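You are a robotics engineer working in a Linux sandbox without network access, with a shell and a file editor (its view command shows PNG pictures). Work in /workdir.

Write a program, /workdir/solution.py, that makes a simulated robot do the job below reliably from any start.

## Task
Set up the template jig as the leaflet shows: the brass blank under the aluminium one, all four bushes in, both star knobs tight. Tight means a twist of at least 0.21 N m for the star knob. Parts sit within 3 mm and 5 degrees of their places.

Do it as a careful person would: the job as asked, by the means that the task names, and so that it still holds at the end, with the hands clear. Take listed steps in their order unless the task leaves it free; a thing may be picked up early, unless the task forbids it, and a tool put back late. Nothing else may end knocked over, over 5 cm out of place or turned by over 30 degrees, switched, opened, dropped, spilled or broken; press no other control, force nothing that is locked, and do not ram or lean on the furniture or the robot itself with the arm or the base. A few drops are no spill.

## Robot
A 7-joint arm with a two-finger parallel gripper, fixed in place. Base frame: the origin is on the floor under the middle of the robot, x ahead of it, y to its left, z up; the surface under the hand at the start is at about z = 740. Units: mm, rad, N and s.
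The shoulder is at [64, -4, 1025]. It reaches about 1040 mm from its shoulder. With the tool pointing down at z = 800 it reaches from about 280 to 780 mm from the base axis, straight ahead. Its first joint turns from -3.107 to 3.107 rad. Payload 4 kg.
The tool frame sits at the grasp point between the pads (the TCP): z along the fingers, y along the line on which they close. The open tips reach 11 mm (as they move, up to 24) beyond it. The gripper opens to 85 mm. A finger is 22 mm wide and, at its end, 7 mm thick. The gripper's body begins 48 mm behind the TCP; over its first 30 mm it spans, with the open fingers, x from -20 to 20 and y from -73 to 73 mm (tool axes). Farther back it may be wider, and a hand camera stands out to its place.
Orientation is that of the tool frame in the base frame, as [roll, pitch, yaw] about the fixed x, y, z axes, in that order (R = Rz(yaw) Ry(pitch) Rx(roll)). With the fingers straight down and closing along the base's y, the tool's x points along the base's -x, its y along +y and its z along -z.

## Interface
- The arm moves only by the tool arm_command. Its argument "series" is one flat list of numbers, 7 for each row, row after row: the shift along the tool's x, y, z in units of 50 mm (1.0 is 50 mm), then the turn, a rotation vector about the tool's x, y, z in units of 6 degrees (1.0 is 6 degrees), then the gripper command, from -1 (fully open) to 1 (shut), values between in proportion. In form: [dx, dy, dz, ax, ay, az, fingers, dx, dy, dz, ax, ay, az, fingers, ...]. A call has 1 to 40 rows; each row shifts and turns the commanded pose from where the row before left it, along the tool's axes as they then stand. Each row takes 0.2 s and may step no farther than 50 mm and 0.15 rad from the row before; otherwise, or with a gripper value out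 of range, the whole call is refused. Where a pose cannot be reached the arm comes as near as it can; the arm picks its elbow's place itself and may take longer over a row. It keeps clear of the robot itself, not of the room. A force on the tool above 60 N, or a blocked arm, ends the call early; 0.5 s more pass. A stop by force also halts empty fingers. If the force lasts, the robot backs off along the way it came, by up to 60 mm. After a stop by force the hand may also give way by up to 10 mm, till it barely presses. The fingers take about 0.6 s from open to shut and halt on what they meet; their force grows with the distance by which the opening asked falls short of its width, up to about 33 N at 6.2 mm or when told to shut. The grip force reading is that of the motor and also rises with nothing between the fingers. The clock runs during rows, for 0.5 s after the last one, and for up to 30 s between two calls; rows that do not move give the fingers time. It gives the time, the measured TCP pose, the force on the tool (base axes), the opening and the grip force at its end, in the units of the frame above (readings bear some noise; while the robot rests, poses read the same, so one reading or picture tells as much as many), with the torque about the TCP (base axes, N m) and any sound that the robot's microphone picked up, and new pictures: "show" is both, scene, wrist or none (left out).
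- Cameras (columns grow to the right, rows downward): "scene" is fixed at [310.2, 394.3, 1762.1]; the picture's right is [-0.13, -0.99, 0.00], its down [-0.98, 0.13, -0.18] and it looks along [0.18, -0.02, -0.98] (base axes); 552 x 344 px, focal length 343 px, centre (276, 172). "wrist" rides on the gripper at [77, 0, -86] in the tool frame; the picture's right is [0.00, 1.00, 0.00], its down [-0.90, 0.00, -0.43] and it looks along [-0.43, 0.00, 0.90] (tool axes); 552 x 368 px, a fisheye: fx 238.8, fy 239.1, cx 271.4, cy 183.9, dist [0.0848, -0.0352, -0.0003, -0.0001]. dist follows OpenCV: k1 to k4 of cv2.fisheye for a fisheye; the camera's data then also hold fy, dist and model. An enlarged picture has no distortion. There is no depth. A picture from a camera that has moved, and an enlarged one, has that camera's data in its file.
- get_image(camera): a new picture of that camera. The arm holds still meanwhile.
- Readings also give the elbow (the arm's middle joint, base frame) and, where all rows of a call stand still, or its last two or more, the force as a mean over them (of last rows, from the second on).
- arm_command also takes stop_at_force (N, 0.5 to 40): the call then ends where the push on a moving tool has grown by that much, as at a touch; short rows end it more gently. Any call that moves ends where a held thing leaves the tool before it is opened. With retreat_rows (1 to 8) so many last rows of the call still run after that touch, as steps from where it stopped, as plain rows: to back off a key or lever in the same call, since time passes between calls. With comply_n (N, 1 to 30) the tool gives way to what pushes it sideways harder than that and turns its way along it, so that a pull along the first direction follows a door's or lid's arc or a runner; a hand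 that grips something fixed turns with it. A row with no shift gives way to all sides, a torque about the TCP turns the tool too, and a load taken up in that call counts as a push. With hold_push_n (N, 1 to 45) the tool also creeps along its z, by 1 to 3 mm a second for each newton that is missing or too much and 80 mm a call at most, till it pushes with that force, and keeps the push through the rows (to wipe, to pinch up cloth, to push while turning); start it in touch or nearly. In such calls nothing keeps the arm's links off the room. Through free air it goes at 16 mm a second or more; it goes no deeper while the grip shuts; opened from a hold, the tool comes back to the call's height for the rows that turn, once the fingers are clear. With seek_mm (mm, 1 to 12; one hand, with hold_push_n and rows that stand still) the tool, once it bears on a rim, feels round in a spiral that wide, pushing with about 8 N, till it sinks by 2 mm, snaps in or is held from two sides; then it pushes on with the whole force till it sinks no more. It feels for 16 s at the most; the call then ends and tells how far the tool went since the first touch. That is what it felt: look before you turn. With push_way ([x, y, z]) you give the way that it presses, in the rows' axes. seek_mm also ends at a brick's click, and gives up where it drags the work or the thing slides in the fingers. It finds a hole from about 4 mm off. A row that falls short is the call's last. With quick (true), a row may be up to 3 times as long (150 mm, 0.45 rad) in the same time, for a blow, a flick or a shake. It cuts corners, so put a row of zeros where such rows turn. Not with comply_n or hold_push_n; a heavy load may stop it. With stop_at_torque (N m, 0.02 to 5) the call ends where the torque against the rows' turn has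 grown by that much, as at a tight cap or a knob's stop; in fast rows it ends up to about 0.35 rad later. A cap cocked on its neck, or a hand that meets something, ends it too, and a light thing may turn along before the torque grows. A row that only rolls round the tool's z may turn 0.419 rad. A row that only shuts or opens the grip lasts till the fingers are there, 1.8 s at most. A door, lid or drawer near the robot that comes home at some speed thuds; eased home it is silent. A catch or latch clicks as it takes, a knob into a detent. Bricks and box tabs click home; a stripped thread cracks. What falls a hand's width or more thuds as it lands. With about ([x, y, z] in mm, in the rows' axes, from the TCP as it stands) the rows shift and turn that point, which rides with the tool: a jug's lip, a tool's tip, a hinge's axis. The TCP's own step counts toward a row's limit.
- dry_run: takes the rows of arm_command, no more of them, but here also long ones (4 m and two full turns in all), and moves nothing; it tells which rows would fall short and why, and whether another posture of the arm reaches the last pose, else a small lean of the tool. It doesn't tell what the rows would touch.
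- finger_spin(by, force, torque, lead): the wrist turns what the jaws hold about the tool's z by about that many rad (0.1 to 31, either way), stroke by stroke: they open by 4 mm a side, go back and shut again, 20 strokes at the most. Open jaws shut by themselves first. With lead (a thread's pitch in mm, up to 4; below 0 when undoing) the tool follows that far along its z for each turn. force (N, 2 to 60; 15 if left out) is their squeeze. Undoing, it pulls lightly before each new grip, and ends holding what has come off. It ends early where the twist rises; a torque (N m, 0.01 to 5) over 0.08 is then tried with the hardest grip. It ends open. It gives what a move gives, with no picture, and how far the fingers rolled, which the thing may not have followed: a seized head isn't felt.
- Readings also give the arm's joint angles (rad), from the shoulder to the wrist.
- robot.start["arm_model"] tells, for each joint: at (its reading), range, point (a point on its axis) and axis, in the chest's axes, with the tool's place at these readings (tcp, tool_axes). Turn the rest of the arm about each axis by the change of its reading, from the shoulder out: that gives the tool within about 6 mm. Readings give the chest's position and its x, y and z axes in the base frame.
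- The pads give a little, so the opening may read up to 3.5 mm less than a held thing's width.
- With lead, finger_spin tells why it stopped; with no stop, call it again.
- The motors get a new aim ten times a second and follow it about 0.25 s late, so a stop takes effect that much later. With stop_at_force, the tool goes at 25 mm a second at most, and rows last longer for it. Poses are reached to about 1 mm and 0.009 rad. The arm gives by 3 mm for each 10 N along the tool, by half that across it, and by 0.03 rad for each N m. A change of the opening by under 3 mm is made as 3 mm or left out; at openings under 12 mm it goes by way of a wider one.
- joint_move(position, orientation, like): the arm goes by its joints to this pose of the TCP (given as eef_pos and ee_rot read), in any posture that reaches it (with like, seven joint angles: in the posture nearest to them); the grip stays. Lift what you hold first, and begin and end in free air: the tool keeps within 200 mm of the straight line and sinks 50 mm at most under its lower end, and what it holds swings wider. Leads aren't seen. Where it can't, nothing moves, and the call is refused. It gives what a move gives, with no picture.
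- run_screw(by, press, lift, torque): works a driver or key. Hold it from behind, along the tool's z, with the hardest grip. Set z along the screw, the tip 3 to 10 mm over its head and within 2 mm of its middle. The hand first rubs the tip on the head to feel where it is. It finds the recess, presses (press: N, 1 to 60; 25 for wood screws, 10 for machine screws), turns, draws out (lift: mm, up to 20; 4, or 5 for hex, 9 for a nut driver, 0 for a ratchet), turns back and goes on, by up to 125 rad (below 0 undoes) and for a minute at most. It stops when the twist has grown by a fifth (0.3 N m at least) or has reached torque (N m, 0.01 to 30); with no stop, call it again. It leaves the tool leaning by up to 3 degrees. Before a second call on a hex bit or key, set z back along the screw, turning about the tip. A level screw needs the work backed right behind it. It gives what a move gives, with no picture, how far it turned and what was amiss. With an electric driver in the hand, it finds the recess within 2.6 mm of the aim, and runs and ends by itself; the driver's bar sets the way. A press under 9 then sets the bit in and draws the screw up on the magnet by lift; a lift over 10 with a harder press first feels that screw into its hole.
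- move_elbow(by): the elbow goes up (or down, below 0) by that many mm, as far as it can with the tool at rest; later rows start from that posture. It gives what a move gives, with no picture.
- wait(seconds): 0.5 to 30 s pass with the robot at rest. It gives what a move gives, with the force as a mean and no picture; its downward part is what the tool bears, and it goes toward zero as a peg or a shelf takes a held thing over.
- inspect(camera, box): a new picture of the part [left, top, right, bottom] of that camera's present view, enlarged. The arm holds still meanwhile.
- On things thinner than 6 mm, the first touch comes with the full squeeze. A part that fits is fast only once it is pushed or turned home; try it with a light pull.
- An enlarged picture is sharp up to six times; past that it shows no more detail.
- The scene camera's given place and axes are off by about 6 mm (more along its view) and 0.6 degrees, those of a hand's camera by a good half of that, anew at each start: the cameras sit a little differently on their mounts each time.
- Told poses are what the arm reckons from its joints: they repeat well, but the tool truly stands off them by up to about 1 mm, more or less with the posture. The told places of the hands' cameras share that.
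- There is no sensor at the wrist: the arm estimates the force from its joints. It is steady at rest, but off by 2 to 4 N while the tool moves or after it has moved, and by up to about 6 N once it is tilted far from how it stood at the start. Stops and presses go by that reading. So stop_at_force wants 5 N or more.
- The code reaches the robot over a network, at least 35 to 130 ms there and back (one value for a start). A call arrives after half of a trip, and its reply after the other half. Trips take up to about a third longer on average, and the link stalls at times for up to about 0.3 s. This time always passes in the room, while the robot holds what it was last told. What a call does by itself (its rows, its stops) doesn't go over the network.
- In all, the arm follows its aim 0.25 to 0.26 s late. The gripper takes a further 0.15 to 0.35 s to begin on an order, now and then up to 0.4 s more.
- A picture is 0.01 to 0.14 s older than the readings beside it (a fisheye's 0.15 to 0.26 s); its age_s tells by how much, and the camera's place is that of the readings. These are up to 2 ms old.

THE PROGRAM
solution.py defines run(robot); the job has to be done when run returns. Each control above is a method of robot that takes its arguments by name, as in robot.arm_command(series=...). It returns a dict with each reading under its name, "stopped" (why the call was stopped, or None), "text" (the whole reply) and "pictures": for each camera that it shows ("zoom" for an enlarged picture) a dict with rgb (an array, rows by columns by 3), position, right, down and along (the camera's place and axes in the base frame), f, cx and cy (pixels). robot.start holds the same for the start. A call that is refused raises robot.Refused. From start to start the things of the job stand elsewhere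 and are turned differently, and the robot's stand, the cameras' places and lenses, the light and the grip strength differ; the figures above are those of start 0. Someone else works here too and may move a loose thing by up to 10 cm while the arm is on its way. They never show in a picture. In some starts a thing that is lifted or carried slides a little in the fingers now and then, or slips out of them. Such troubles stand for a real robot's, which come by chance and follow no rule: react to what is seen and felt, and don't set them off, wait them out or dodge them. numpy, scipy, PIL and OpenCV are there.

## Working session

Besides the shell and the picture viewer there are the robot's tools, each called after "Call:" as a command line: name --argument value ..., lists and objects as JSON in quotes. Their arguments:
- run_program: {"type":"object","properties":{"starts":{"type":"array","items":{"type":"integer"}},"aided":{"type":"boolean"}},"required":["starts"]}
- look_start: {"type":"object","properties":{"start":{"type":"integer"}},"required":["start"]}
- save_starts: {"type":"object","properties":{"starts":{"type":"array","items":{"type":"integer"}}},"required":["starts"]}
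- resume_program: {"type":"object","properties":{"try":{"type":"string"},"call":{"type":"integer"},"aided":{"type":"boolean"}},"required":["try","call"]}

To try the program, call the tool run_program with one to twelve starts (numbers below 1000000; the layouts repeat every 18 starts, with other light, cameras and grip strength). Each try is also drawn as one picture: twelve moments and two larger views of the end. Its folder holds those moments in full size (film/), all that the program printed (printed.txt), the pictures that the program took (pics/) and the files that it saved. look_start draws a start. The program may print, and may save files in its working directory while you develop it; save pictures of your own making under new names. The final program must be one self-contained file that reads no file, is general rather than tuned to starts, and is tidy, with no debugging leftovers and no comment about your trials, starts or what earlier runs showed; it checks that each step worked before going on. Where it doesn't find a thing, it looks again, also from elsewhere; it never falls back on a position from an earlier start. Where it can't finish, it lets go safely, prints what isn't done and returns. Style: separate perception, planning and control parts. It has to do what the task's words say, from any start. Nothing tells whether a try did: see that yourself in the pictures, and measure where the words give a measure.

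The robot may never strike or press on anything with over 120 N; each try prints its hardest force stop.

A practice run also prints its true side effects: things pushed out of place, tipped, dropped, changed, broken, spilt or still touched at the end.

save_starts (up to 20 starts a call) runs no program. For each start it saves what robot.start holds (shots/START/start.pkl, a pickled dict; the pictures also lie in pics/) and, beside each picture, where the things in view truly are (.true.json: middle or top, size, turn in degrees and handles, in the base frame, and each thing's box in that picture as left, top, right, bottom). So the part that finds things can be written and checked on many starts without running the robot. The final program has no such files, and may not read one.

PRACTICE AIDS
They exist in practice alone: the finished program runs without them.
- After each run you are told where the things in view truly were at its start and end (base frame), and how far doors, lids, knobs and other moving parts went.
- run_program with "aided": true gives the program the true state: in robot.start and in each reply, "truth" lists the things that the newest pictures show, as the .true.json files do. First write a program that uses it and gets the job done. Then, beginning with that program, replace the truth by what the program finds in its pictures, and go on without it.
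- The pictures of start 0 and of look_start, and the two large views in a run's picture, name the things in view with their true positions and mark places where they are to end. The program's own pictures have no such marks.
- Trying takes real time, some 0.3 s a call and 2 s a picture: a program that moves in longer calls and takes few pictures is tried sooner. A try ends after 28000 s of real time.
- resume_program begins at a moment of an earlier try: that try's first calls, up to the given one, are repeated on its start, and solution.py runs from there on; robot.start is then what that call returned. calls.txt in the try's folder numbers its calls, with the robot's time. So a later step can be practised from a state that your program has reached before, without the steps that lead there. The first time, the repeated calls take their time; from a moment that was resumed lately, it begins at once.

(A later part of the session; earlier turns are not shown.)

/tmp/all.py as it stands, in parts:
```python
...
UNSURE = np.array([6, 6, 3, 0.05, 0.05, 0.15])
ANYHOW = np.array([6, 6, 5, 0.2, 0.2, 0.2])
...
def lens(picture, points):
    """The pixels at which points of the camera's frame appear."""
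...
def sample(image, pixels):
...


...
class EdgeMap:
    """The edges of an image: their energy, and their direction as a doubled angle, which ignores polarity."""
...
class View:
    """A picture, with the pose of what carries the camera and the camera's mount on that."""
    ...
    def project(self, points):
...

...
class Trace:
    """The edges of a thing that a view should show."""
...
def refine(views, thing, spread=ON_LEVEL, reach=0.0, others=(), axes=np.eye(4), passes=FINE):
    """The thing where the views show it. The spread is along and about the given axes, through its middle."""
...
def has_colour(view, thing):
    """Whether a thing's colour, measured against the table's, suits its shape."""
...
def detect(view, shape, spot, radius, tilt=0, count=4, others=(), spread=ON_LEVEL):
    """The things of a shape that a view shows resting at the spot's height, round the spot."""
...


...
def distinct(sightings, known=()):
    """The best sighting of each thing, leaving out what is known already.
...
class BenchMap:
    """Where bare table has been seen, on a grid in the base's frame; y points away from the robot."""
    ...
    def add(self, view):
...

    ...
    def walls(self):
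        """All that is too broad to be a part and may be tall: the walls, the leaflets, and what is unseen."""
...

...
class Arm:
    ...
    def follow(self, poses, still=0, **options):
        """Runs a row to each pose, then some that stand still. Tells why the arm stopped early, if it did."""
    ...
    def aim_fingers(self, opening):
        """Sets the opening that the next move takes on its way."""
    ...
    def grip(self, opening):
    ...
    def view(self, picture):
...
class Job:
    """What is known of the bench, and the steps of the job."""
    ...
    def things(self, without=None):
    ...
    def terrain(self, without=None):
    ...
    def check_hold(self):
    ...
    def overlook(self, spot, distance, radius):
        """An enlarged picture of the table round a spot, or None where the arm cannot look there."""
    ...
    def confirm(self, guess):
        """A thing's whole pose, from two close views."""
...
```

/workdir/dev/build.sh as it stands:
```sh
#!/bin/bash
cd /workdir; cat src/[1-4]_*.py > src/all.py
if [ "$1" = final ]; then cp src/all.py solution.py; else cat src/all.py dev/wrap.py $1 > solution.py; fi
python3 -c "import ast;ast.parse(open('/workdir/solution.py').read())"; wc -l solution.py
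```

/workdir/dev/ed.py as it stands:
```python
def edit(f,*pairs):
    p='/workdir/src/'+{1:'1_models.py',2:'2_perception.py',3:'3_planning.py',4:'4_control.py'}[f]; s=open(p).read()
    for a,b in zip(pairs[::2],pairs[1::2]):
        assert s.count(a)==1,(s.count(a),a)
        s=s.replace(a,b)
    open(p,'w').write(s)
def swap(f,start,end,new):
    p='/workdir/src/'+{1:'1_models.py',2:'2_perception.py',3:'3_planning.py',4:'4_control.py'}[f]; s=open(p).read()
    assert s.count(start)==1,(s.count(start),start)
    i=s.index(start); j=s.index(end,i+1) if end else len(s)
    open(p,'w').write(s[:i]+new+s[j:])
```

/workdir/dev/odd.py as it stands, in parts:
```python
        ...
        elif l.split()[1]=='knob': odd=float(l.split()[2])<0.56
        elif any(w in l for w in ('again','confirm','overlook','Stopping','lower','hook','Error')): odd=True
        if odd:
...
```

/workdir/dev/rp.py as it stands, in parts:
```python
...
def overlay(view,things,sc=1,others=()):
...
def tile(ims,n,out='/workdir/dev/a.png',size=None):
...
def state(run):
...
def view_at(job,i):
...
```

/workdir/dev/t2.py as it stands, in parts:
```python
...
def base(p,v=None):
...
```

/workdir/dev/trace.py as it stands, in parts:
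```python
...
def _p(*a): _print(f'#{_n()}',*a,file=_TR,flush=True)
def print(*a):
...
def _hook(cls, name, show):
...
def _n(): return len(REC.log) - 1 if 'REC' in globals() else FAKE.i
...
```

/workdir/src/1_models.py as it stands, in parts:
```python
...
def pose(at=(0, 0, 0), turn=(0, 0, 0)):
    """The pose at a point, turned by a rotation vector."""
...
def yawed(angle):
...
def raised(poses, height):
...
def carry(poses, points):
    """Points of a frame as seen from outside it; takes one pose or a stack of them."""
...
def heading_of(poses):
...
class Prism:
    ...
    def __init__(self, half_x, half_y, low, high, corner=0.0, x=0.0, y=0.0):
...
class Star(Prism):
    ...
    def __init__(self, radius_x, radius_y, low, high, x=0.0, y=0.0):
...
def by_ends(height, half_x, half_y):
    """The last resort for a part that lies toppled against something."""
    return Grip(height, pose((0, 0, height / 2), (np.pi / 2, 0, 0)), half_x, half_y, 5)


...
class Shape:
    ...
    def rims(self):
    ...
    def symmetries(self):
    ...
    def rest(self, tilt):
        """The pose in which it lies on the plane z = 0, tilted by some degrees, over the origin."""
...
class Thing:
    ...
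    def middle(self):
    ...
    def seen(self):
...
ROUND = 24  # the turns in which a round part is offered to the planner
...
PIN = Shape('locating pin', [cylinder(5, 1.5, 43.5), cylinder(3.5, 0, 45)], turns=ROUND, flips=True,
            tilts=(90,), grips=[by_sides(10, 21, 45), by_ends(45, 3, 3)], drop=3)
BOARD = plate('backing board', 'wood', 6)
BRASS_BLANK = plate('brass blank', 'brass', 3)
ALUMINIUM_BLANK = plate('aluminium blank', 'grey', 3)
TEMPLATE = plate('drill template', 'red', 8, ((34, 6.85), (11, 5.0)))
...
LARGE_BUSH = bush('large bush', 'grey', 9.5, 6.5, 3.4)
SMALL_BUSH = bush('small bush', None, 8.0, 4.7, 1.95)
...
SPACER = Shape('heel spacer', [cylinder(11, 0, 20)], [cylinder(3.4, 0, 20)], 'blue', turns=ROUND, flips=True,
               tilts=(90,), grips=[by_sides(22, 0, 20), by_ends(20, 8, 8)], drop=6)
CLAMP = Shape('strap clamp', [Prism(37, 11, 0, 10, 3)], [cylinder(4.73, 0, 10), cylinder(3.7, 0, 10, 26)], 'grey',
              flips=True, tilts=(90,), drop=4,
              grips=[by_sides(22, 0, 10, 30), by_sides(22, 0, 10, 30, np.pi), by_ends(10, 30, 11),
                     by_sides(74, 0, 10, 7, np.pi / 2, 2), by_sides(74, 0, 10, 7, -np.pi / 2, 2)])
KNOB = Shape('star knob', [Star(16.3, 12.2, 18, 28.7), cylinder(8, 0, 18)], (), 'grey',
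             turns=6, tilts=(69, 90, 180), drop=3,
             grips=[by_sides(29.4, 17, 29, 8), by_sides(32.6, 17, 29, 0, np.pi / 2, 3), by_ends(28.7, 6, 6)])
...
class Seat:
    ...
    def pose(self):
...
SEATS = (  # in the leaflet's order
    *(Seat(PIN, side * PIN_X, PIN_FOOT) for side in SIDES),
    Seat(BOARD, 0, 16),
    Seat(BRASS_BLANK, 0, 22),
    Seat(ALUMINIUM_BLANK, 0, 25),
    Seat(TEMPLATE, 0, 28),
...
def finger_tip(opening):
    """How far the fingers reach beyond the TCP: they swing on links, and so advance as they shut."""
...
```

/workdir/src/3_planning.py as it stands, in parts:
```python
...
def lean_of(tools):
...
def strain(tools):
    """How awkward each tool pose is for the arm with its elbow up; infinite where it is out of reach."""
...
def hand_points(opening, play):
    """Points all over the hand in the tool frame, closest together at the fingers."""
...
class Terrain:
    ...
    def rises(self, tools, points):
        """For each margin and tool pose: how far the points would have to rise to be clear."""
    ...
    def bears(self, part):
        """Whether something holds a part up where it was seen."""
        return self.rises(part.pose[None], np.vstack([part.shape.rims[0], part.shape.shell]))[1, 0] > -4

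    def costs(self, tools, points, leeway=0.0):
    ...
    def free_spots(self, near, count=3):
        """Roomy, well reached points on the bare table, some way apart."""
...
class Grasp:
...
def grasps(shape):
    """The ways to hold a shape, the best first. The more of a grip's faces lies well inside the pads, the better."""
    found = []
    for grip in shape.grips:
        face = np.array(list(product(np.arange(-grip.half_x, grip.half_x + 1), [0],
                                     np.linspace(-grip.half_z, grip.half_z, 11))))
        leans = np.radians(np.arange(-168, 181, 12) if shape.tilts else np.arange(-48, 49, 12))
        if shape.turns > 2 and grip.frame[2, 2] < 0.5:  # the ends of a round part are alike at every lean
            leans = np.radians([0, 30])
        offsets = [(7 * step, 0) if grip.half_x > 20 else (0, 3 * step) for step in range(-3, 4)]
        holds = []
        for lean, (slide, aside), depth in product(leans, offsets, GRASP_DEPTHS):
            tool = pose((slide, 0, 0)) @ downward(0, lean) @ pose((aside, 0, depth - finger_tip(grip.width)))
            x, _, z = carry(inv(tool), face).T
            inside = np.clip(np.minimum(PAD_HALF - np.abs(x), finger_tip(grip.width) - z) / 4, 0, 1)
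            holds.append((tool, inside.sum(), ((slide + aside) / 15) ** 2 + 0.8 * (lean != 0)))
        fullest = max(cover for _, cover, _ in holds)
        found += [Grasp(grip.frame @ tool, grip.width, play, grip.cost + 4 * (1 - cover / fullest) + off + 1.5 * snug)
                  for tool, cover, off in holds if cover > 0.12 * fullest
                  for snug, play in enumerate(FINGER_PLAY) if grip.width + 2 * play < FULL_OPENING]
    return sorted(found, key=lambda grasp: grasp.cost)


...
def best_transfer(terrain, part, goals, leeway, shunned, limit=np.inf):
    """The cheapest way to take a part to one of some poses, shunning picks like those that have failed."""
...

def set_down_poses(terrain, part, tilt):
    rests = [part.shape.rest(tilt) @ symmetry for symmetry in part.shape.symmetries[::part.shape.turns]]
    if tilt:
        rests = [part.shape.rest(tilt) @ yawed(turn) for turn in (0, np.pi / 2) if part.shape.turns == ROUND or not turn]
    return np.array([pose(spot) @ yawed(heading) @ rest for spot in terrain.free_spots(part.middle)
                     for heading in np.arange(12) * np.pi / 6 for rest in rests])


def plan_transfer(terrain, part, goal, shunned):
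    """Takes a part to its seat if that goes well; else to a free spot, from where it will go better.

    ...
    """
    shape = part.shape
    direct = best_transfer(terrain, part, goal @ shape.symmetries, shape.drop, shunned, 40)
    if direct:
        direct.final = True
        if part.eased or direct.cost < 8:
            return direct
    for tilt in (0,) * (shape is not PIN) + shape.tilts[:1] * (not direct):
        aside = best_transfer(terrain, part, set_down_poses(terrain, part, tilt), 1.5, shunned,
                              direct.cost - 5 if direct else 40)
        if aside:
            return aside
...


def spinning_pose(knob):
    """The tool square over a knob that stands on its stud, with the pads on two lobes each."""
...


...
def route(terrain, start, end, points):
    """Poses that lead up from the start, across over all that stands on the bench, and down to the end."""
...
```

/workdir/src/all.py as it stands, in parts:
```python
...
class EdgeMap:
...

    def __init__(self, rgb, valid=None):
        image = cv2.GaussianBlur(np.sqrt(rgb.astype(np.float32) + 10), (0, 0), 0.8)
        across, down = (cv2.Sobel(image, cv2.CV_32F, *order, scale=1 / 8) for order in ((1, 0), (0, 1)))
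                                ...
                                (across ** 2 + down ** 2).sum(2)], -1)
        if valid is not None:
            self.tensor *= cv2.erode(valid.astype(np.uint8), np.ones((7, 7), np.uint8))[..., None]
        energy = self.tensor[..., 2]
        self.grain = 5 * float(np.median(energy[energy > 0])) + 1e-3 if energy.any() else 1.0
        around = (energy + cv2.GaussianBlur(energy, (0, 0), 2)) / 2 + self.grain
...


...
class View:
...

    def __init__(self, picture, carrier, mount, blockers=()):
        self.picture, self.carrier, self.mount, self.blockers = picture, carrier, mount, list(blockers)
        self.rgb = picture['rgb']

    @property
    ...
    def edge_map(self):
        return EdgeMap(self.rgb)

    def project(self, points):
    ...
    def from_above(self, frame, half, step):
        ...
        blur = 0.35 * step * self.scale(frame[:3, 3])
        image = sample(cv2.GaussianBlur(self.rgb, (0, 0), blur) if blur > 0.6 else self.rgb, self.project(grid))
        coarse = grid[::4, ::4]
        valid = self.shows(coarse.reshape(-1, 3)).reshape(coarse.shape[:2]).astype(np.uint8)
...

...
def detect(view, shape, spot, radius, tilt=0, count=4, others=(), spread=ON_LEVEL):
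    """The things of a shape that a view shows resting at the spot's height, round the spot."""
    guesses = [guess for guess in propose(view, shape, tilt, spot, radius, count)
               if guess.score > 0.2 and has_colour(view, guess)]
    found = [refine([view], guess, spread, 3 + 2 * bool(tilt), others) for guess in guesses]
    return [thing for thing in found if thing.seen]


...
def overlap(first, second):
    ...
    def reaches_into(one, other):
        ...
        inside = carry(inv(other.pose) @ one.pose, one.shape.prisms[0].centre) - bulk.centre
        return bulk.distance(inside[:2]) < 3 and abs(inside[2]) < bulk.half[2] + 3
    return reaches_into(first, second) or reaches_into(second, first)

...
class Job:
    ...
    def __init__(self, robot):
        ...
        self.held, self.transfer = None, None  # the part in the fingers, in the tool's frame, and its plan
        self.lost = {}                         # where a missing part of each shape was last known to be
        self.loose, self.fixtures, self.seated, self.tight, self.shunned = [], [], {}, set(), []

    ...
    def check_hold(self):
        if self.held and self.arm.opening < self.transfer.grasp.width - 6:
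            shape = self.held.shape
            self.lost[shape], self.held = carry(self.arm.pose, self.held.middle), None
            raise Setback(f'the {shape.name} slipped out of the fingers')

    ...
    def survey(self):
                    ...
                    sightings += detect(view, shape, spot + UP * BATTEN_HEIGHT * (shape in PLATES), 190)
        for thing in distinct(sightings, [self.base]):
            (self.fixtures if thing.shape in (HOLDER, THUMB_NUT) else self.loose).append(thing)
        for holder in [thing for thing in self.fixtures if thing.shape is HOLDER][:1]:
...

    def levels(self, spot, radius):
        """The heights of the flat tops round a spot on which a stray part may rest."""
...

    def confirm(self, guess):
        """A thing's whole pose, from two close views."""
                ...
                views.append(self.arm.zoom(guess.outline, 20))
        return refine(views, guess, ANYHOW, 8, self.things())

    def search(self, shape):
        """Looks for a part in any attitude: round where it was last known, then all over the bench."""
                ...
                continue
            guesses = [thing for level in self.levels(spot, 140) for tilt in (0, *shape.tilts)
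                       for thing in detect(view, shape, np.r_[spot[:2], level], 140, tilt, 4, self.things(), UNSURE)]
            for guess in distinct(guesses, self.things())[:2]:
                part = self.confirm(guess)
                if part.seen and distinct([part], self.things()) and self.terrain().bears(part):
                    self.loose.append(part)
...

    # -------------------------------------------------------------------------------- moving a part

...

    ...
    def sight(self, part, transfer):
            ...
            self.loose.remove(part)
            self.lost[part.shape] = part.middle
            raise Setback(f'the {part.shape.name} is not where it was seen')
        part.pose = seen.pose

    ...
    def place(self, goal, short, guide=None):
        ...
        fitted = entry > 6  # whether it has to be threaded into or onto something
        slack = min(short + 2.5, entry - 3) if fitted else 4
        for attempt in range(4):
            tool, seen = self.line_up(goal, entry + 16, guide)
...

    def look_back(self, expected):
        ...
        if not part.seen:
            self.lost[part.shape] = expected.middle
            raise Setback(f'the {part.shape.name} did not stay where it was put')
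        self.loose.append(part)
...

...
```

```bash
cd /workdir; cat > /tmp/d.py <<'E'
exec(open('/workdir/dev/rp.py').read())
def why(job,part,n=30):
    T=job.terrain(part); starts=part.pose@part.shape.symmetries; rows={}
    for g in grasps(part.shape):
        if g.play>3: continue
        picks=starts@g.tool; s=strain(picks); ok=np.isfinite(s)
        if not ok.any(): continue
        picks=picks[ok]; P=hand_points(g.width,g.play); rs=T.rises(picks,P)[0]; li=strain(raised(picks,60))
        for p,a,b,c in zip(picks,s[ok],rs,li):
            k=(g.width,round(np.degrees(lean_of(p))/6)*6,round(np.degrees(np.arctan2(p[1,2],p[0,2]))/15)*15 if lean_of(p)>.05 else 0,round(np.degrees(heading_of(p))/30)*30)
            if (b,) < rows.get(k,(1e9,))[:1]:
                loc=carry(T.inward@p,P); c_=np.clip(np.rint(loc[:,:2]).astype(int)+640,0,1280); j=np.argmax(T.layers[0][c_[:,1],c_[:,0]]-loc[:,2])
                rows[k]=(round(float(b),1),round(float(a),1),round(float(c),1),round(g.cost,1),P[j].round().tolist(),loc[j].round().tolist())
    print(part.shape.name,carry(inv(job.base.pose),part.middle)); [print('  ',k,v) for k,v in sorted(rows.items(),key=lambda r:r[1])[:n]]
E
cat > /tmp/t.py <<'E'
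exec(open('/tmp/d.py').read())
for r in ('022_start9','022_start8'):
    job=state(r); why(job,[t for t in job.loose if t.shape is CLAMP][0],8)
job=state('022_start10'); job.seated={}
for sh,tilt,y in ((PIN,90,50.2),(SPACER,90,56.2),(KNOB,180,62),(LARGE_BUSH,66,56),(SMALL_BUSH,180,53.5)):
    why(job,Thing(sh,job.base.pose@pose((20,y,0),(0,0,np.pi/2))@sh.rest(tilt)),3)
E
python3 /tmp/t.py
```

```text
strap clamp [-339.99  105.83    4.98]
   (22, 24, 75, -120) (0.0, 2.6, inf, np.float64(5.8), [11.0, -21.0, 25.0], [-323.0, 122.0, -0.0])
   (22, 48, 75, 60) (1.5, 5.3, 4.0, np.float64(6.0), [-11.0, 21.0, 25.0], [-330.0, 124.0, -2.0])
   (22, 36, 75, 60) (2.0, 1.9, 1.3, np.float64(7.8), [-11.0, 21.0, 25.0], [-305.0, 114.0, -2.0])
   (22, 36, 75, -120) (2.0, 2.2, 1.9, np.float64(7.8), [11.0, -21.0, 25.0], [-305.0, 114.0, -2.0])
   (22, 48, 75, -120) (24.3, 5.0, 4.0, np.float64(6.0), [107.0, 9.0, -78.0], [-211.0, 44.0, -4.0])
   (22, 24, 75, 60) (9858.3, 0.5, 0.5, np.float64(6.6), [107.0, -19.0, -78.0], [-386.0, 104.0, 142.0])
strap clamp [-343.56  101.94    5.03]
   (22, 24, -15, 180) (-0.0, 2.5, 3.0, np.float64(6.6), [11.0, -21.0, 25.0], [-343.0, 123.0, 0.0])
   (22, 48, -15, 0) (1.5, 2.6, 2.3, np.float64(7.7), [-11.0, 21.0, 25.0], [-351.0, 125.0, -1.0])
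   (22, 36, -15, 0) (1.9, 1.2, 1.2, np.float64(5.7), [-11.0, 21.0, 25.0], [-331.0, 121.0, -2.0])
   (22, 36, -15, 180) (1.9, 1.3, 1.5, np.float64(5.7), [11.0, -21.0, 25.0], [-331.0, 121.0, -2.0])
   (22, 48, -15, 180) (4.2, 2.9, 2.5, np.float64(6.7), [107.0, -23.0, -78.0], [-179.0, 90.0, -4.0])
   (22, 24, -15, 0) (9858.2, 0.5, 0.6, np.float64(6.0), [107.0, 23.0, -78.0], [-387.0, 135.0, 142.0])
   (74, 48, -105, -90) (9996.9, 4.0, 3.7, np.float64(8.1), [-11.0, -37.0, 15.0], [-380.0, 109.0, 3.0])
   (74, 60, -105, -90) (9997.0, 5.0, 4.3, np.float64(8.0), [-11.0, -37.0, 15.0], [-380.0, 109.0, 3.0])
locating pin [20.  50.2  5. ]
   (45, 0, 0, 0) (-4.4, 0.0, 0.0, np.float64(10.2), [-11.0, -28.0, 22.0], [-8.0, 48.0, 4.0])
   (45, 12, -180, 0) (0.8, 0.2, 0.2, np.float64(11.0), [11.0, -30.0, 22.0], [-10.0, 69.0, -1.0])
   (45, 18, 0, 0) (1.5, 0.9, 0.2, np.float64(9.3), [-11.0, -32.0, 8.0], [-12.0, 46.0, 14.0])
heel spacer [20.  56.2 11. ]
   (20, 0, 0, 0) (-15.0, 0.0, 0.0, np.float64(9.9), [-11.0, -15.0, 25.0], [5.0, 48.0, 15.0])
   (20, 18, 0, 0) (-13.6, 0.6, 0.2, np.float64(10.2), [-11.0, -15.0, 25.0], [5.0, 50.0, 14.0])
   (20, 12, 0, -180) (-13.6, 1.8, 1.6, np.float64(10.2), [11.0, -17.0, 25.0], [37.0, 50.0, 14.0])
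star knob [20.   62.   14.35]
   (29.4, 0, 0, 0) (-8.2, 0.0, 0.0, np.float64(5.7), [9.0, 25.0, 24.0], [45.0, 71.0, 8.0])
   (29.4, 12, -180, 0) (-6.5, 0.1, 0.1, np.float64(5.8), [11.0, 17.0, 24.0], [37.0, 70.0, 6.0])
   (29.4, 12, 0, 0) (-6.5, 0.2, 0.2, np.float64(5.8), [-11.0, 25.0, 24.0], [45.0, 54.0, 6.0])
large bush [20.   56.    9.17]
   (18, 24, -90, -180) (-0.9, 1.6, 1.7, np.float64(9.4), [-11.0, 19.0, 25.0], [3.0, 70.0, 1.0])
   (18, 30, -60, -180) (-0.4, 1.1, 1.3, np.float64(11.0), [11.0, 19.0, 25.0], [3.0, 54.0, 0.0])
   (19.0, 30, -180, -90) (-0.0, 1.8, 2.9, np.float64(5.7), [4.0, 10.0, 25.0], [31.0, 46.0, 16.0])
small bush [20.  53.5  9. ]
   (16.0, 0, 0, 0) (-6.0, 0.0, 0.0, np.float64(5.6), [9.0, 18.0, 25.0], [38.0, 68.0, 6.0])
   (16.0, 0, 0, 30) (-6.0, 0.0, 0.0, np.float64(6.0), [9.0, 18.0, 25.0], [33.0, 75.0, 6.0])
   (16.0, 0, 0, 180) (-6.0, 1.5, 1.5, np.float64(6.0), [9.0, 18.0, 25.0], [3.0, 59.0, 6.0])
```

```bash
cd /workdir; cat > /tmp/e.py <<'E'
exec(open('/workdir/dev/ed.py').read())
edit(1,'(np.pi / 2, 0, 0)), half_x, half_y, 5)','(-np.pi / 2, 0, 0)), half_x, half_y, 5)')
edit(3,'''            holds.append((tool, inside.sum(), ((slide + aside) / 15) ** 2 + 0.8 * (lean != 0)))
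        fullest = max(cover for _, cover, _ in holds)
        found += [Grasp(grip.frame @ tool, grip.width, play, grip.cost + 4 * (1 - cover / fullest) + off + 1.5 * snug)
                  for tool, cover, off in holds if cover > 0.12 * fullest
''','''            holds.append((tool, lean, inside.sum(), grip.cost + ((slide + aside) / 15) ** 2 + 0.8 * (lean != 0)))
        full = max(cover for _, lean, cover, _ in holds if lean == 0)
        found += [Grasp(grip.frame @ tool, grip.width, play, cost + 4 * max(1 - cover / full, 0) + 1.5 * snug)
                  for tool, _, cover, cost in holds if cover > 0.12 * full
''','shape.tilts[:1] * (not direct)','shape.tilts * (not direct)',
'''    rests = [part.shape.rest(tilt) @ symmetry for symmetry in part.shape.symmetries[::part.shape.turns]]
    if tilt:
        rests = [part.shape.rest(tilt) @ yawed(turn) for turn in (0, np.pi / 2) if part.shape.turns == ROUND or not turn]
''','''    shape = part.shape
    rests = [shape.rest(tilt) @ yawed(turn) for turn in (0, np.pi / 2)[:1 + (shape.turns == ROUND and 0 < tilt < 180)]]
''')
E
python3 /tmp/e.py
cat >> /tmp/d.py <<'E'
def show(job,part,seat):
    t0=time.time(); t=plan_transfer(job.terrain(part),part,job.base.pose@seat.pose,[])
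    print(part.shape.name,t and f'cost {t.cost:.1f} w {t.grasp.width} play {t.grasp.play} lean {np.degrees(lean_of(t.pick)):.0f}/{np.degrees(lean_of(t.goal@t.grasp.tool)):.0f} final {t.final} short {t.short:.1f} -> tilt {np.degrees(Thing(part.shape,t.goal).tilt):.0f}',round(time.time()-t0,1))
    return t
E
cat > /tmp/t.py <<'E'
exec(open('/tmp/d.py').read())
for r,sh in (('022_start7',CLAMP),('022_start9',CLAMP),('022_start8',CLAMP)):
    job=state(r)
    for part in [t for t in job.loose if t.shape is sh]: show(job,part,[s for s in SEATS if s.shape is sh][-1])
job=state('022_start10')
for sh,tilt,y in ((CLAMP,90,51),(CLAMP,90,75),(CLAMP,90,-110),(PIN,90,50.2),(PIN,90,-110),(SPACER,90,56.2),(SPACER,90,-110),(KNOB,69,62),(KNOB,180,62),(KNOB,180,-110),(LARGE_BUSH,66,56),(LARGE_BUSH,66,-110),(SMALL_BUSH,180,53.5),(SMALL_BUSH,180,-110),(BRASS_BLANK,0,-110)):
    p=Thing(sh,job.base.pose@pose((20,y,0),(0,0,0 if sh is CLAMP else np.pi/2))@sh.rest(tilt)); seat=[s for s in SEATS if s.shape is sh][0]
    keep=job.seated; job.seated={s:t for s,t in keep.items() if SEATS.index(s)<SEATS.index(seat)}; print(tilt,y,end=' '); show(job,p,seat); job.seated=keep
E
python3 /tmp/t.py
```

```text
strap clamp cost 7.7 w 22 play 6.0 lean 36/36 final True short 0.0 -> tilt 0 3.8
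strap clamp cost 7.4 w 22 play 6.0 lean 36/36 final True short 0.0 -> tilt 0 3.2
strap clamp cost 6.2 w 22 play 6.0 lean 24/24 final True short 0.0 -> tilt 0 2.4
strap clamp cost 6.3 w 22 play 6.0 lean 24/24 final True short 0.0 -> tilt 0 2.6
90 51 strap clamp cost 15.2 w 74 play 3.0 lean 30/60 final False short 1.5 -> tilt 0 8.2
90 75 strap clamp cost 4.7 w 74 play 3.0 lean 6/6 final False short 0.0 -> tilt 90 9.4
90 -110 strap clamp cost 13.8 w 74 play 3.0 lean 30/60 final False short 0.0 -> tilt 0 7.4
90 50.2 locating pin cost 12.3 w 45 play 6.0 lean 0/0 final False short 0.0 -> tilt 90 3.7
90 -110 locating pin cost 10.7 w 10 play 6.0 lean 30/60 final True short 0.0 -> tilt 0 1.9
90 56.2 heel spacer cost 7.6 w 20 play 6.0 lean 0/0 final False short 0.0 -> tilt 90 5.0
90 -110 heel spacer cost 8.1 w 22 play 6.0 lean 42/48 final True short 1.3 -> tilt 0 1.5
69 62 star knob cost 6.7 w 29.4 play 6.0 lean 40/36 final True short 0.0 -> tilt 0 1.8
180 62 star knob cost 2.7 w 29.4 play 6.0 lean 0/0 final False short 0.0 -> tilt 180 7.1
180 -110 star knob cost 2.5 w 29.4 play 6.0 lean 0/0 final False short 0.0 -> tilt 180 7.0
66 56 large bush cost 11.2 w 18 play 3.0 lean 24/24 final False short 0.0 -> tilt 66 4.6
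66 -110 large bush cost 6.8 w 19.0 play 6.0 lean 42/24 final True short 2.1 -> tilt 0 1.2
180 53.5 small bush cost 3.8 w 16.0 play 6.0 lean 0/0 final False short 0.0 -> tilt 180 4.4
180 -110 small bush cost 2.4 w 16.0 play 6.0 lean 0/0 final False short 0.0 -> tilt 180 3.4
0 -110 brass blank cost 3.6 w 56 play 6.0 lean 0/0 final True short 0.0 -> tilt 0 0.3
```

```bash
cd /workdir; cat > /tmp/e.py <<'E'
exec(open('/workdir/dev/ed.py').read())
edit(3,'''    shape = part.shape
    rests = [shape.rest(tilt) @ yawed(turn) for turn in (0, np.pi / 2)[:1 + (shape.turns == ROUND and 0 < tilt < 180)]]
''','''    quarters = range(0, 4, 4 // np.gcd(part.shape.turns, 4)) if 0 < tilt < 180 else [0]
    rests = [part.shape.rest(tilt) @ yawed(quarter * np.pi / 2) for quarter in quarters]
''',
'''        """Whether something holds a part up where it was seen."""
        return self.rises(part.pose[None], np.vstack([part.shape.rims[0], part.shape.shell]))[1, 0] > -4
''','''        """Whether a part can rest where it was seen: neither in the air nor sunk into the table."""
        return (self.rises(part.pose[None], np.vstack([part.shape.rims[0], part.shape.shell]))[1, 0] > -4
                and carry(self.inward, part.outline)[:, 2].min() > -3)
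''')
edit(2,'''    def __init__(self, picture, carrier, mount, blockers=()):
        self.picture, self.carrier, self.mount, self.blockers = picture, carrier, mount, list(blockers)
        self.rgb = picture['rgb']
''','''    def __init__(self, picture, carrier, mount, blockers=(), heeded=None):
        self.picture, self.carrier, self.mount, self.blockers = picture, carrier, mount, list(blockers)
        self.rgb = picture['rgb']
        self.heeded = np.ones(self.rgb.shape[:2], np.uint8) if heeded is None else heeded
''','''        return EdgeMap(self.rgb)
''','''        return EdgeMap(self.rgb, self.heeded)
''','''    def __init__(self, rgb, valid=None):
''','''    def __init__(self, rgb, valid):
''','''        if valid is not None:
            self.tensor *= cv2.erode(valid.astype(np.uint8), np.ones((7, 7), np.uint8))[..., None]
''','''        self.tensor *= valid[..., None]
''','''        image = sample(cv2.GaussianBlur(self.rgb, (0, 0), blur) if blur > 0.6 else self.rgb, self.project(grid))
''','''        pixels = self.project(grid)
        image = sample(cv2.GaussianBlur(self.rgb, (0, 0), blur) if blur > 0.6 else self.rgb, pixels)
''','''np.ones((7, 7), np.uint8))
        return image, valid[:len(line), :len(line)] > 0
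''','''np.ones((11, 11), np.uint8))
        return image, valid[:len(line), :len(line)] * sample(self.heeded, pixels) > 0

    def beyond(self, things, ground):
        """An enlarged view without the edges that known things account for, and without the walls."""
        corners = np.float32(list(product((-40, 40), repeat=2))) + carry(inv(ground.frame), self.eye)[:2]
        to_picture = cv2.findHomography(corners + BenchMap.HALF,
                                        self.project(carry(ground.frame, np.c_[corners, np.zeros(4)])))[0]
        heeded = 1 - cv2.warpPerspective(ground.walls.astype(np.uint8), to_picture, self.rgb.shape[1::-1])
        for thing in things:
            trace = Trace(self, thing, [other for other in things if other is not thing])
            half = np.clip(thing.shape.radius / 10, 1, 3) * trace.tangents
            strokes = self.project(carry(thing.pose, np.stack([trace.points - half, trace.points + half], 1)))
            cv2.polylines(heeded, np.rint(strokes).astype(np.int32), False, 0, int(2.5 * trace.scale + 2))
        return View(self.picture, self.carrier, self.mount, self.blockers, heeded)
''','''    """The things of a shape that a view shows resting at the spot's height, round the spot."""
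''','''    """What may be things of a shape resting at the spot's height, round the spot."""
''','''    found = [refine([view], guess, spread, 3 + 2 * bool(tilt), others) for guess in guesses]
    return [thing for thing in found if thing.seen]
''','''    return [refine([view], guess, spread, 3 + 2 * bool(tilt), others) for guess in guesses]
''')
edit(4,'''        for thing in distinct(sightings, [self.base]):
''','''        for thing in distinct([thing for thing in sightings if thing.seen], [self.base]):
''')
swap(4,'    def levels(self, spot, radius):','    def confirm(self','''    def levels(self, shape, spot, radius):
        """The heights round a spot at which a stray part may rest: the flat tops, and its own seats."""
        table = self.base.pose[2, 3]
        tops = {thing.pose[2, 3] + thing.shape.prisms[0].high for thing in self.things()
                if thing.shape.radius > 30 and norm((thing.middle - spot)[:2]) < thing.shape.radius + 1.5 * radius}
        levels = [table]
        for top in sorted(tops | {table + seat.z for seat in SEATS if seat.shape is shape}):
            if top > levels[-1] + 4:
                levels.append(top)
        return levels

''')
edit(4,'''            guesses = [thing for level in self.levels(spot, 140) for tilt in (0, *shape.tilts)
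                       for thing in detect(view, shape, np.r_[spot[:2], level], 140, tilt, 4, self.things(), UNSURE)]
            for guess in distinct(guesses, self.things())[:2]:
''','''            view, terrain = view.beyond(self.things(), self.ground), self.terrain()
            guesses = [thing for level in self.levels(shape, spot, 140) for tilt in (0, *shape.tilts)
                       for thing in detect(view, shape, np.r_[spot[:2], level], 140, tilt, 3, self.things(), UNSURE)
                       if thing.score > 0.3]
            for guess in distinct(guesses, self.things())[:2]:
''','self.terrain().bears(part)','terrain.bears(part)')
E
python3 /tmp/e.py
cat > /tmp/t.py <<'E'
exec(open('/tmp/d.py').read())
ims=[]
for r,i,shape in (('022_start10',212,CLAMP),('022_start3',40,PIN)):
    job=state(r); v0=view_at(job,i); t0=time.time(); view=v0.beyond(job.things(),job.ground); print(time.time()-t0)
    spot=np.r_[{212:[563.8,281.9],40:[257.5,-450.8]}[i],job.base.pose[2,3]]
    G=[thing for level in job.levels(shape, spot, 140) for tilt in (0, *shape.tilts) for thing in detect(view, shape, np.r_[spot[:2], level], 140, tilt, 3, job.things(), UNSURE)]
    print(time.time()-t0,[(g.middle.round().tolist(),round(np.degrees(g.tilt)),round(g.score,2)) for g in sorted(G,key=lambda g:-g.score)[:6]])
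    im=overlay(view,distinct(G,job.things())[:2]); im[view.heeded==0]//=2; ims.append(im)
tile(ims,2)
job=state('022_start10')
for sh,tilt,y in ((KNOB,180,-110),(SMALL_BUSH,180,-110),(LARGE_BUSH,180,-110)):
    p=Thing(sh,job.base.pose@pose((20,y,0),(0,0,0 if sh is CLAMP else np.pi/2))@sh.rest(tilt)); seat=[s for s in SEATS if s.shape is sh][0]
    keep=job.seated; job.seated={s:t for s,t in keep.items() if SEATS.index(s)<SEATS.index(seat)}; print(tilt,y,end=' '); show(job,p,seat); job.seated=keep
E
python3 /tmp/t.py
```

```text
0.06148552894592285
4.882628679275513 [([576.0, 287.0, 746.0], 88, 0.8), ([571.0, 275.0, 746.0], 88, 0.75), ([568.0, 266.0, 746.0], 88, 0.73), ([568.0, 267.0, 770.0], 88, 0.7), ([575.0, 286.0, 763.0], 88, 0.7), ([575.0, 288.0, 770.0], 88, 0.69)]
0.039604902267456055
1.6959412097930908 [([127.0, -518.0, 749.0], 90, 0.43), ([125.0, -517.0, 744.0], 89, 0.42), ([254.0, -584.0, 750.0], 90, 0.37), ([125.0, -514.0, 745.0], 89, 0.33), ([127.0, -513.0, 749.0], 89, 0.32), ([226.0, -587.0, 745.0], 90, 0.32)]
180 -110 star knob cost 11.7 w 32.6 play 6.0 lean 36/54 final False short 1.2 -> tilt 90 6.6
180 -110 small bush cost 2.4 w 16.0 play 6.0 lean 0/0 final False short 0.0 -> tilt 180 4.1
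180 -110 large bush cost 2.4 w 19.0 play 6.0 lean 0/0 final False short 0.0 -> tilt 180 4.1
```

View /workdir/dev/a.png

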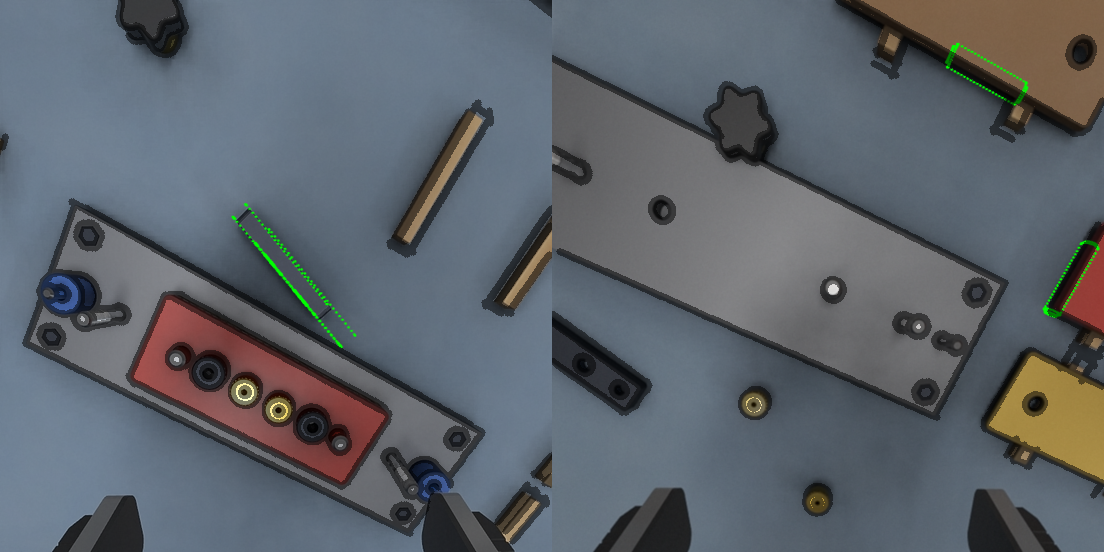

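```bash
cd /workdir; cat > /tmp/t.py <<'E'
exec(open('/tmp/d.py').read())
job=state('022_start10')
sh=LARGE_BUSH; p=Thing(sh,job.base.pose@pose((20,-110,0))@sh.rest(180)); T=job.terrain()
goals=set_down_poses(T,p,90); starts=p.pose@sh.symmetries; rows={}
for g in grasps(sh):
    if g.width!=19 or g.play>3: continue
    L=round(np.degrees(np.arctan2(g.tool[0,2],-g.tool[2,2])))
    if not 110<abs(L)<160: continue
    P=hand_points(g.width,g.play); a=T.rises(starts@g.tool,P)[0]; b=T.rises(goals@g.tool,P)[0]; sa=strain(starts@g.tool); sb=strain(goals@g.tool)
    v=(round(a[np.isfinite(sa)].min(initial=99),1),round(b[np.isfinite(sb)].min(initial=99),1))
    if max(v)<max(rows.get(L,((99,99),))[0]): rows[L]=(v,round(g.cost,1),carry(g.tool,[0,0,finger_tip(19)]).round(1))
for k in sorted(rows): print(k,rows[k])
E
python3 /tmp/t.py
```

```text
-156 ((np.float64(5.0), np.float64(39.1)), np.float64(6.0), array([ 7.4,  0. , 18.5]))
120 ((np.float64(28.8), np.float64(1.0)), np.float64(5.6), array([ 5. , -0. ,  5.5]))
132 ((np.float64(0.6), np.float64(1.1)), np.float64(6.0), array([ 3.3, -0. ,  7.9]))
144 ((np.float64(0.7), np.float64(-1.2)), np.float64(5.6), array([-0.6, -0. , 12.2]))
156 ((np.float64(-0.2), np.float64(-0.5)), np.float64(5.5), array([-3.1,  0. , 13.3]))
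```

```bash
cd /workdir; cat > /tmp/e.py <<'E'
exec(open('/workdir/dev/ed.py').read())
edit(3,'''set_down_poses(terrain, part, tilt), 1.5, shunned,
''','''set_down_poses(terrain, part, tilt), 6 if 0 < tilt < 180 else 1.5, shunned,
''','''for heading in np.arange(12) * np.pi / 6 for''','''for heading in np.arange(18) * np.pi / 9 for''')
edit(2,'''abs(inside[2]) < bulk.half[2] + 3
''','''abs(inside[2]) < bulk.half[2] + one.shape.height / 5
''')
edit(4,'''if fitted else 4
''','''if fitted else short + 4
''',
'''        self.lost = {}                         # where a missing part of each shape was last known to be
''','''        self.lost = {}                         # for a shape that is missing: where it was last, and likely poses
''',
'''            shape = self.held.shape
            self.lost[shape], self.held = carry(self.arm.pose, self.held.middle), None
''','''            shape, where = self.held.shape, carry(self.arm.pose, self.held.middle)
            self.lost[shape], self.held = (where, [self.transfer.start, self.transfer.goal]), None
''',
'''            self.lost[part.shape] = part.middle
''','''            self.lost[part.shape] = part.middle, []
''','''            self.lost[part.shape] = expected.middle
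''','''            self.lost[part.shape] = expected.middle, []
''','''        return refine(views, guess, ANYHOW, 8, self.things())
''','''        part = refine(views, guess, ANYHOW, 8, self.things())
        if not any(has_colour(view, part) for view in views):
            part.score = 0.0
        return part
''')
swap(4,'    def search(self, shape):','    # -------------------------------------------------------------------------------- moving a part','''    def guesses(self, shape):
        """Where a missing part may be: the likely poses, then what shows round its last place, then anywhere."""
        ignored = self.ground.walls | (~self.ground.table & (shape in self.lost))
        near, likely = self.lost.pop(shape, (self.base.middle, []))
        yield from (Thing(shape, at) for at in likely if norm((at[:3, 3] - near)[:2]) < 60)
        spots = [carry(self.base.pose, [x, y, 0]) for x, y in product((-300, -100, 100, 300), (-160, 20, 200))]
        spots.sort(key=lambda spot: norm(spot - near))
        for spot in [np.r_[near[:2], self.base.pose[2, 3]], *spots]:
            view = self.overlook(spot, 270, 140)
            if view:
                view = view.beyond(self.things(), self.ground.frame, ignored)
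                found = [thing for level in self.levels(shape, spot, 140) for tilt in (0, *shape.tilts)
                         for thing in detect(view, shape, np.r_[spot[:2], level], 140, tilt, 3, self.things(), UNSURE)]
                yield from distinct([thing for thing in found if thing.score > 0.3], self.things())[:2]

    def search(self, shape):
        for guess in self.guesses(shape):
            part = self.confirm(guess)
            if part.seen and distinct([part], self.things()) and self.terrain().bears(part):
                self.loose.append(part)
                return

''')
edit(2,'''    def beyond(self, things, ground):
        """An enlarged view without the edges that known things account for, and without the walls."""
''','''    def beyond(self, things, frame, ignored):
        """An enlarged view without the edges that known things account for, and without some cells of a map."""
''','carry(inv(ground.frame), self.eye)','carry(inv(frame), self.eye)','carry(ground.frame, np.c_[corners','carry(frame, np.c_[corners','ground.walls.astype(np.uint8), to_picture','ignored.astype(np.uint8), to_picture')
E
python3 /tmp/e.py
cat > dev/inject.py <<'E'
# fault injection for practice only: lets the held part go somewhere on its way
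_RNG=None; _DONE=set(); _travel=Job.travel; _fill=Job.fill
def _fill2(s,seat): s._seat=seat; return _fill(s,seat)
Job.fill=_fill2
def _travel2(s,goal):
    global _RNG
    if _RNG is None: _RNG=np.random.default_rng(int(s.arm.lens['rgb'].sum())+SEED)
    if s.held and s._seat not in _DONE:
        _DONE.add(s._seat)
        if _RNG.random()<CHANCE.get(s.held.shape.name,0.5):
            arm=s.arm; pts=np.vstack([hand_points(round(arm.opening),0),carry(s.held.pose,s.held.shape.shell)])
            path=route(s.terrain(),arm.aim,goal,pts); k=int(np.clip(_RNG.uniform(-0.1,1.15),0,1)*len(path))
            arm.follow(path[:max(k-2,0)]); arm.aim_fingers(s.transfer.grasp.width+12); arm.follow(path[max(k-2,0):k+1],still=2)
            arm.follow([raised(arm.aim,10)]); arm.grip(0); _p('DROP',s.held.shape.name,k,len(path),arm.pose[:3,3]); s.check_hold()
    _travel(s,goal)
Job.travel=_travel2
SEED=0; CHANCE={}
E
cat >> dev/trace.py <<'E'
_TN={PIN:'locating pin',BOARD:'brown backing board',BRASS_BLANK:'brass blank',ALUMINIUM_BLANK:'long aluminium blank',TEMPLATE:'red drill template',LARGE_BUSH:'large drill bush',SMALL_BUSH:'small drill bush',SPACER:'blue heel spacer',CLAMP:'strap clamp',KNOB:'star knob'}
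def _truth(s,o,shape):
    log=(REC if 'REC' in globals() else FAKE).log[:_n()+1]; T={}
    for e in log[s._n0:]:
        for t in e[2].get('truth') or []:
            if t['name']==_TN[shape]: T[tuple(t['centre'])]=(t['centre'],t['tilt'],t['yaw'])
    _p('  searched; truth',list(T.values()))
_sr=Job.search
def _sr2(s,shape): s._n0=_n()+1; _sr(s,shape)
Job.search=_sr2
_hook(Job,'search',_truth)
E
cat > /tmp/t.py <<'E'
exec(open('/tmp/d.py').read())
job=state('022_start10')
for sh,tilt,y in ((KNOB,180,-110),(SMALL_BUSH,180,-110),(LARGE_BUSH,180,-110),(LARGE_BUSH,180,110)):
    p=Thing(sh,job.base.pose@pose((20,y,0),(0,0,0 if sh is CLAMP else np.pi/2))@sh.rest(tilt)); seat=[s for s in SEATS if s.shape is sh][0]
    keep=job.seated; job.seated={s:t for s,t in keep.items() if SEATS.index(s)<SEATS.index(seat)}; print(tilt,y,end=' '); show(job,p,seat); job.seated=keep
E
python3 /tmp/t.py; sed -i "s/'overlook','Stopping'/'overlook','DROP','searched','Stopping'/" dev/odd.py; dev/build.sh "dev/trace.py dev/inject.py"
```

```text
180 -110 star knob cost 15.6 w 32.6 play 6.0 lean 48/63 final False short 2.5 -> tilt 69 5.3
180 -110 small bush cost 10.2 w 16.0 play 6.0 lean 36/54 final False short 3.6 -> tilt 90 4.1
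180 -110 large bush cost 9.9 w 19.0 play 6.0 lean 36/54 final False short 5.4 -> tilt 90 4.1
180 110 large bush cost 9.1 w 19.0 play 6.0 lean 48/42 final False short 3.1 -> tilt 90 3.9
1659 solution.py
```

```bash
cd /workdir; cat > /tmp/e.py <<'E'
exec(open('/workdir/dev/ed.py').read())
swap(3,'def set_down_poses(','def spinning_pose','''def set_down_poses(terrain, part, tilts):
    shape = part.shape
    rests = [shape.rest(tilt) @ yawed(quarter * np.pi / 2) for tilt in tilts
             for quarter in range(0, 4, 4 // np.gcd(shape.turns, 4) if tilt % 180 else 4)]
    return np.array([pose(spot) @ yawed(heading) @ rest for spot in terrain.free_spots(part.middle)
                     for heading in np.arange(18) * np.pi / 9 for rest in rests])


def plan_transfer(terrain, part, goal, shunned):
    """Takes a part to its seat if that goes well; else to a free spot, from where it will go better.

    There it is stood up if that can be done, else laid on its side, else left upside down. A part
    that has been set down before (eased) is not set down again merely for comfort.
    """
    shape = part.shape
    direct = best_transfer(terrain, part, goal @ shape.symmetries, shape.drop, shunned, 40)
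    if direct:
        direct.final = True
        if part.eased or direct.cost < 8:
            return direct
    attitudes = [([0] * (shape is not PIN), 1.5)]
    if not direct:
        attitudes += [([tilt for tilt in shape.tilts if tilt < 180], 6), ([180] * (180 in shape.tilts), 1.5)]
    for tilts, leeway in attitudes:
        aside = tilts and best_transfer(terrain, part, set_down_poses(terrain, part, tilts), leeway, shunned,
                                        direct.cost - 5 if direct else 40)
        if aside:
            return aside
    return direct


''')
E
python3 /tmp/e.py; python3 /tmp/t.py; dev/build.sh "dev/trace.py dev/inject.py"
```

```text
180 -110 star knob cost 11.6 w 32.6 play 6.0 lean 36/54 final False short 1.2 -> tilt 90 5.4
180 -110 small bush cost 10.2 w 16.0 play 6.0 lean 36/54 final False short 3.6 -> tilt 90 3.1
180 -110 large bush cost 9.9 w 19.0 play 6.0 lean 36/54 final False short 5.4 -> tilt 90 3.0
180 110 large bush cost 9.1 w 19.0 play 6.0 lean 48/42 final False short 3.1 -> tilt 90 2.9
1663 solution.py
```

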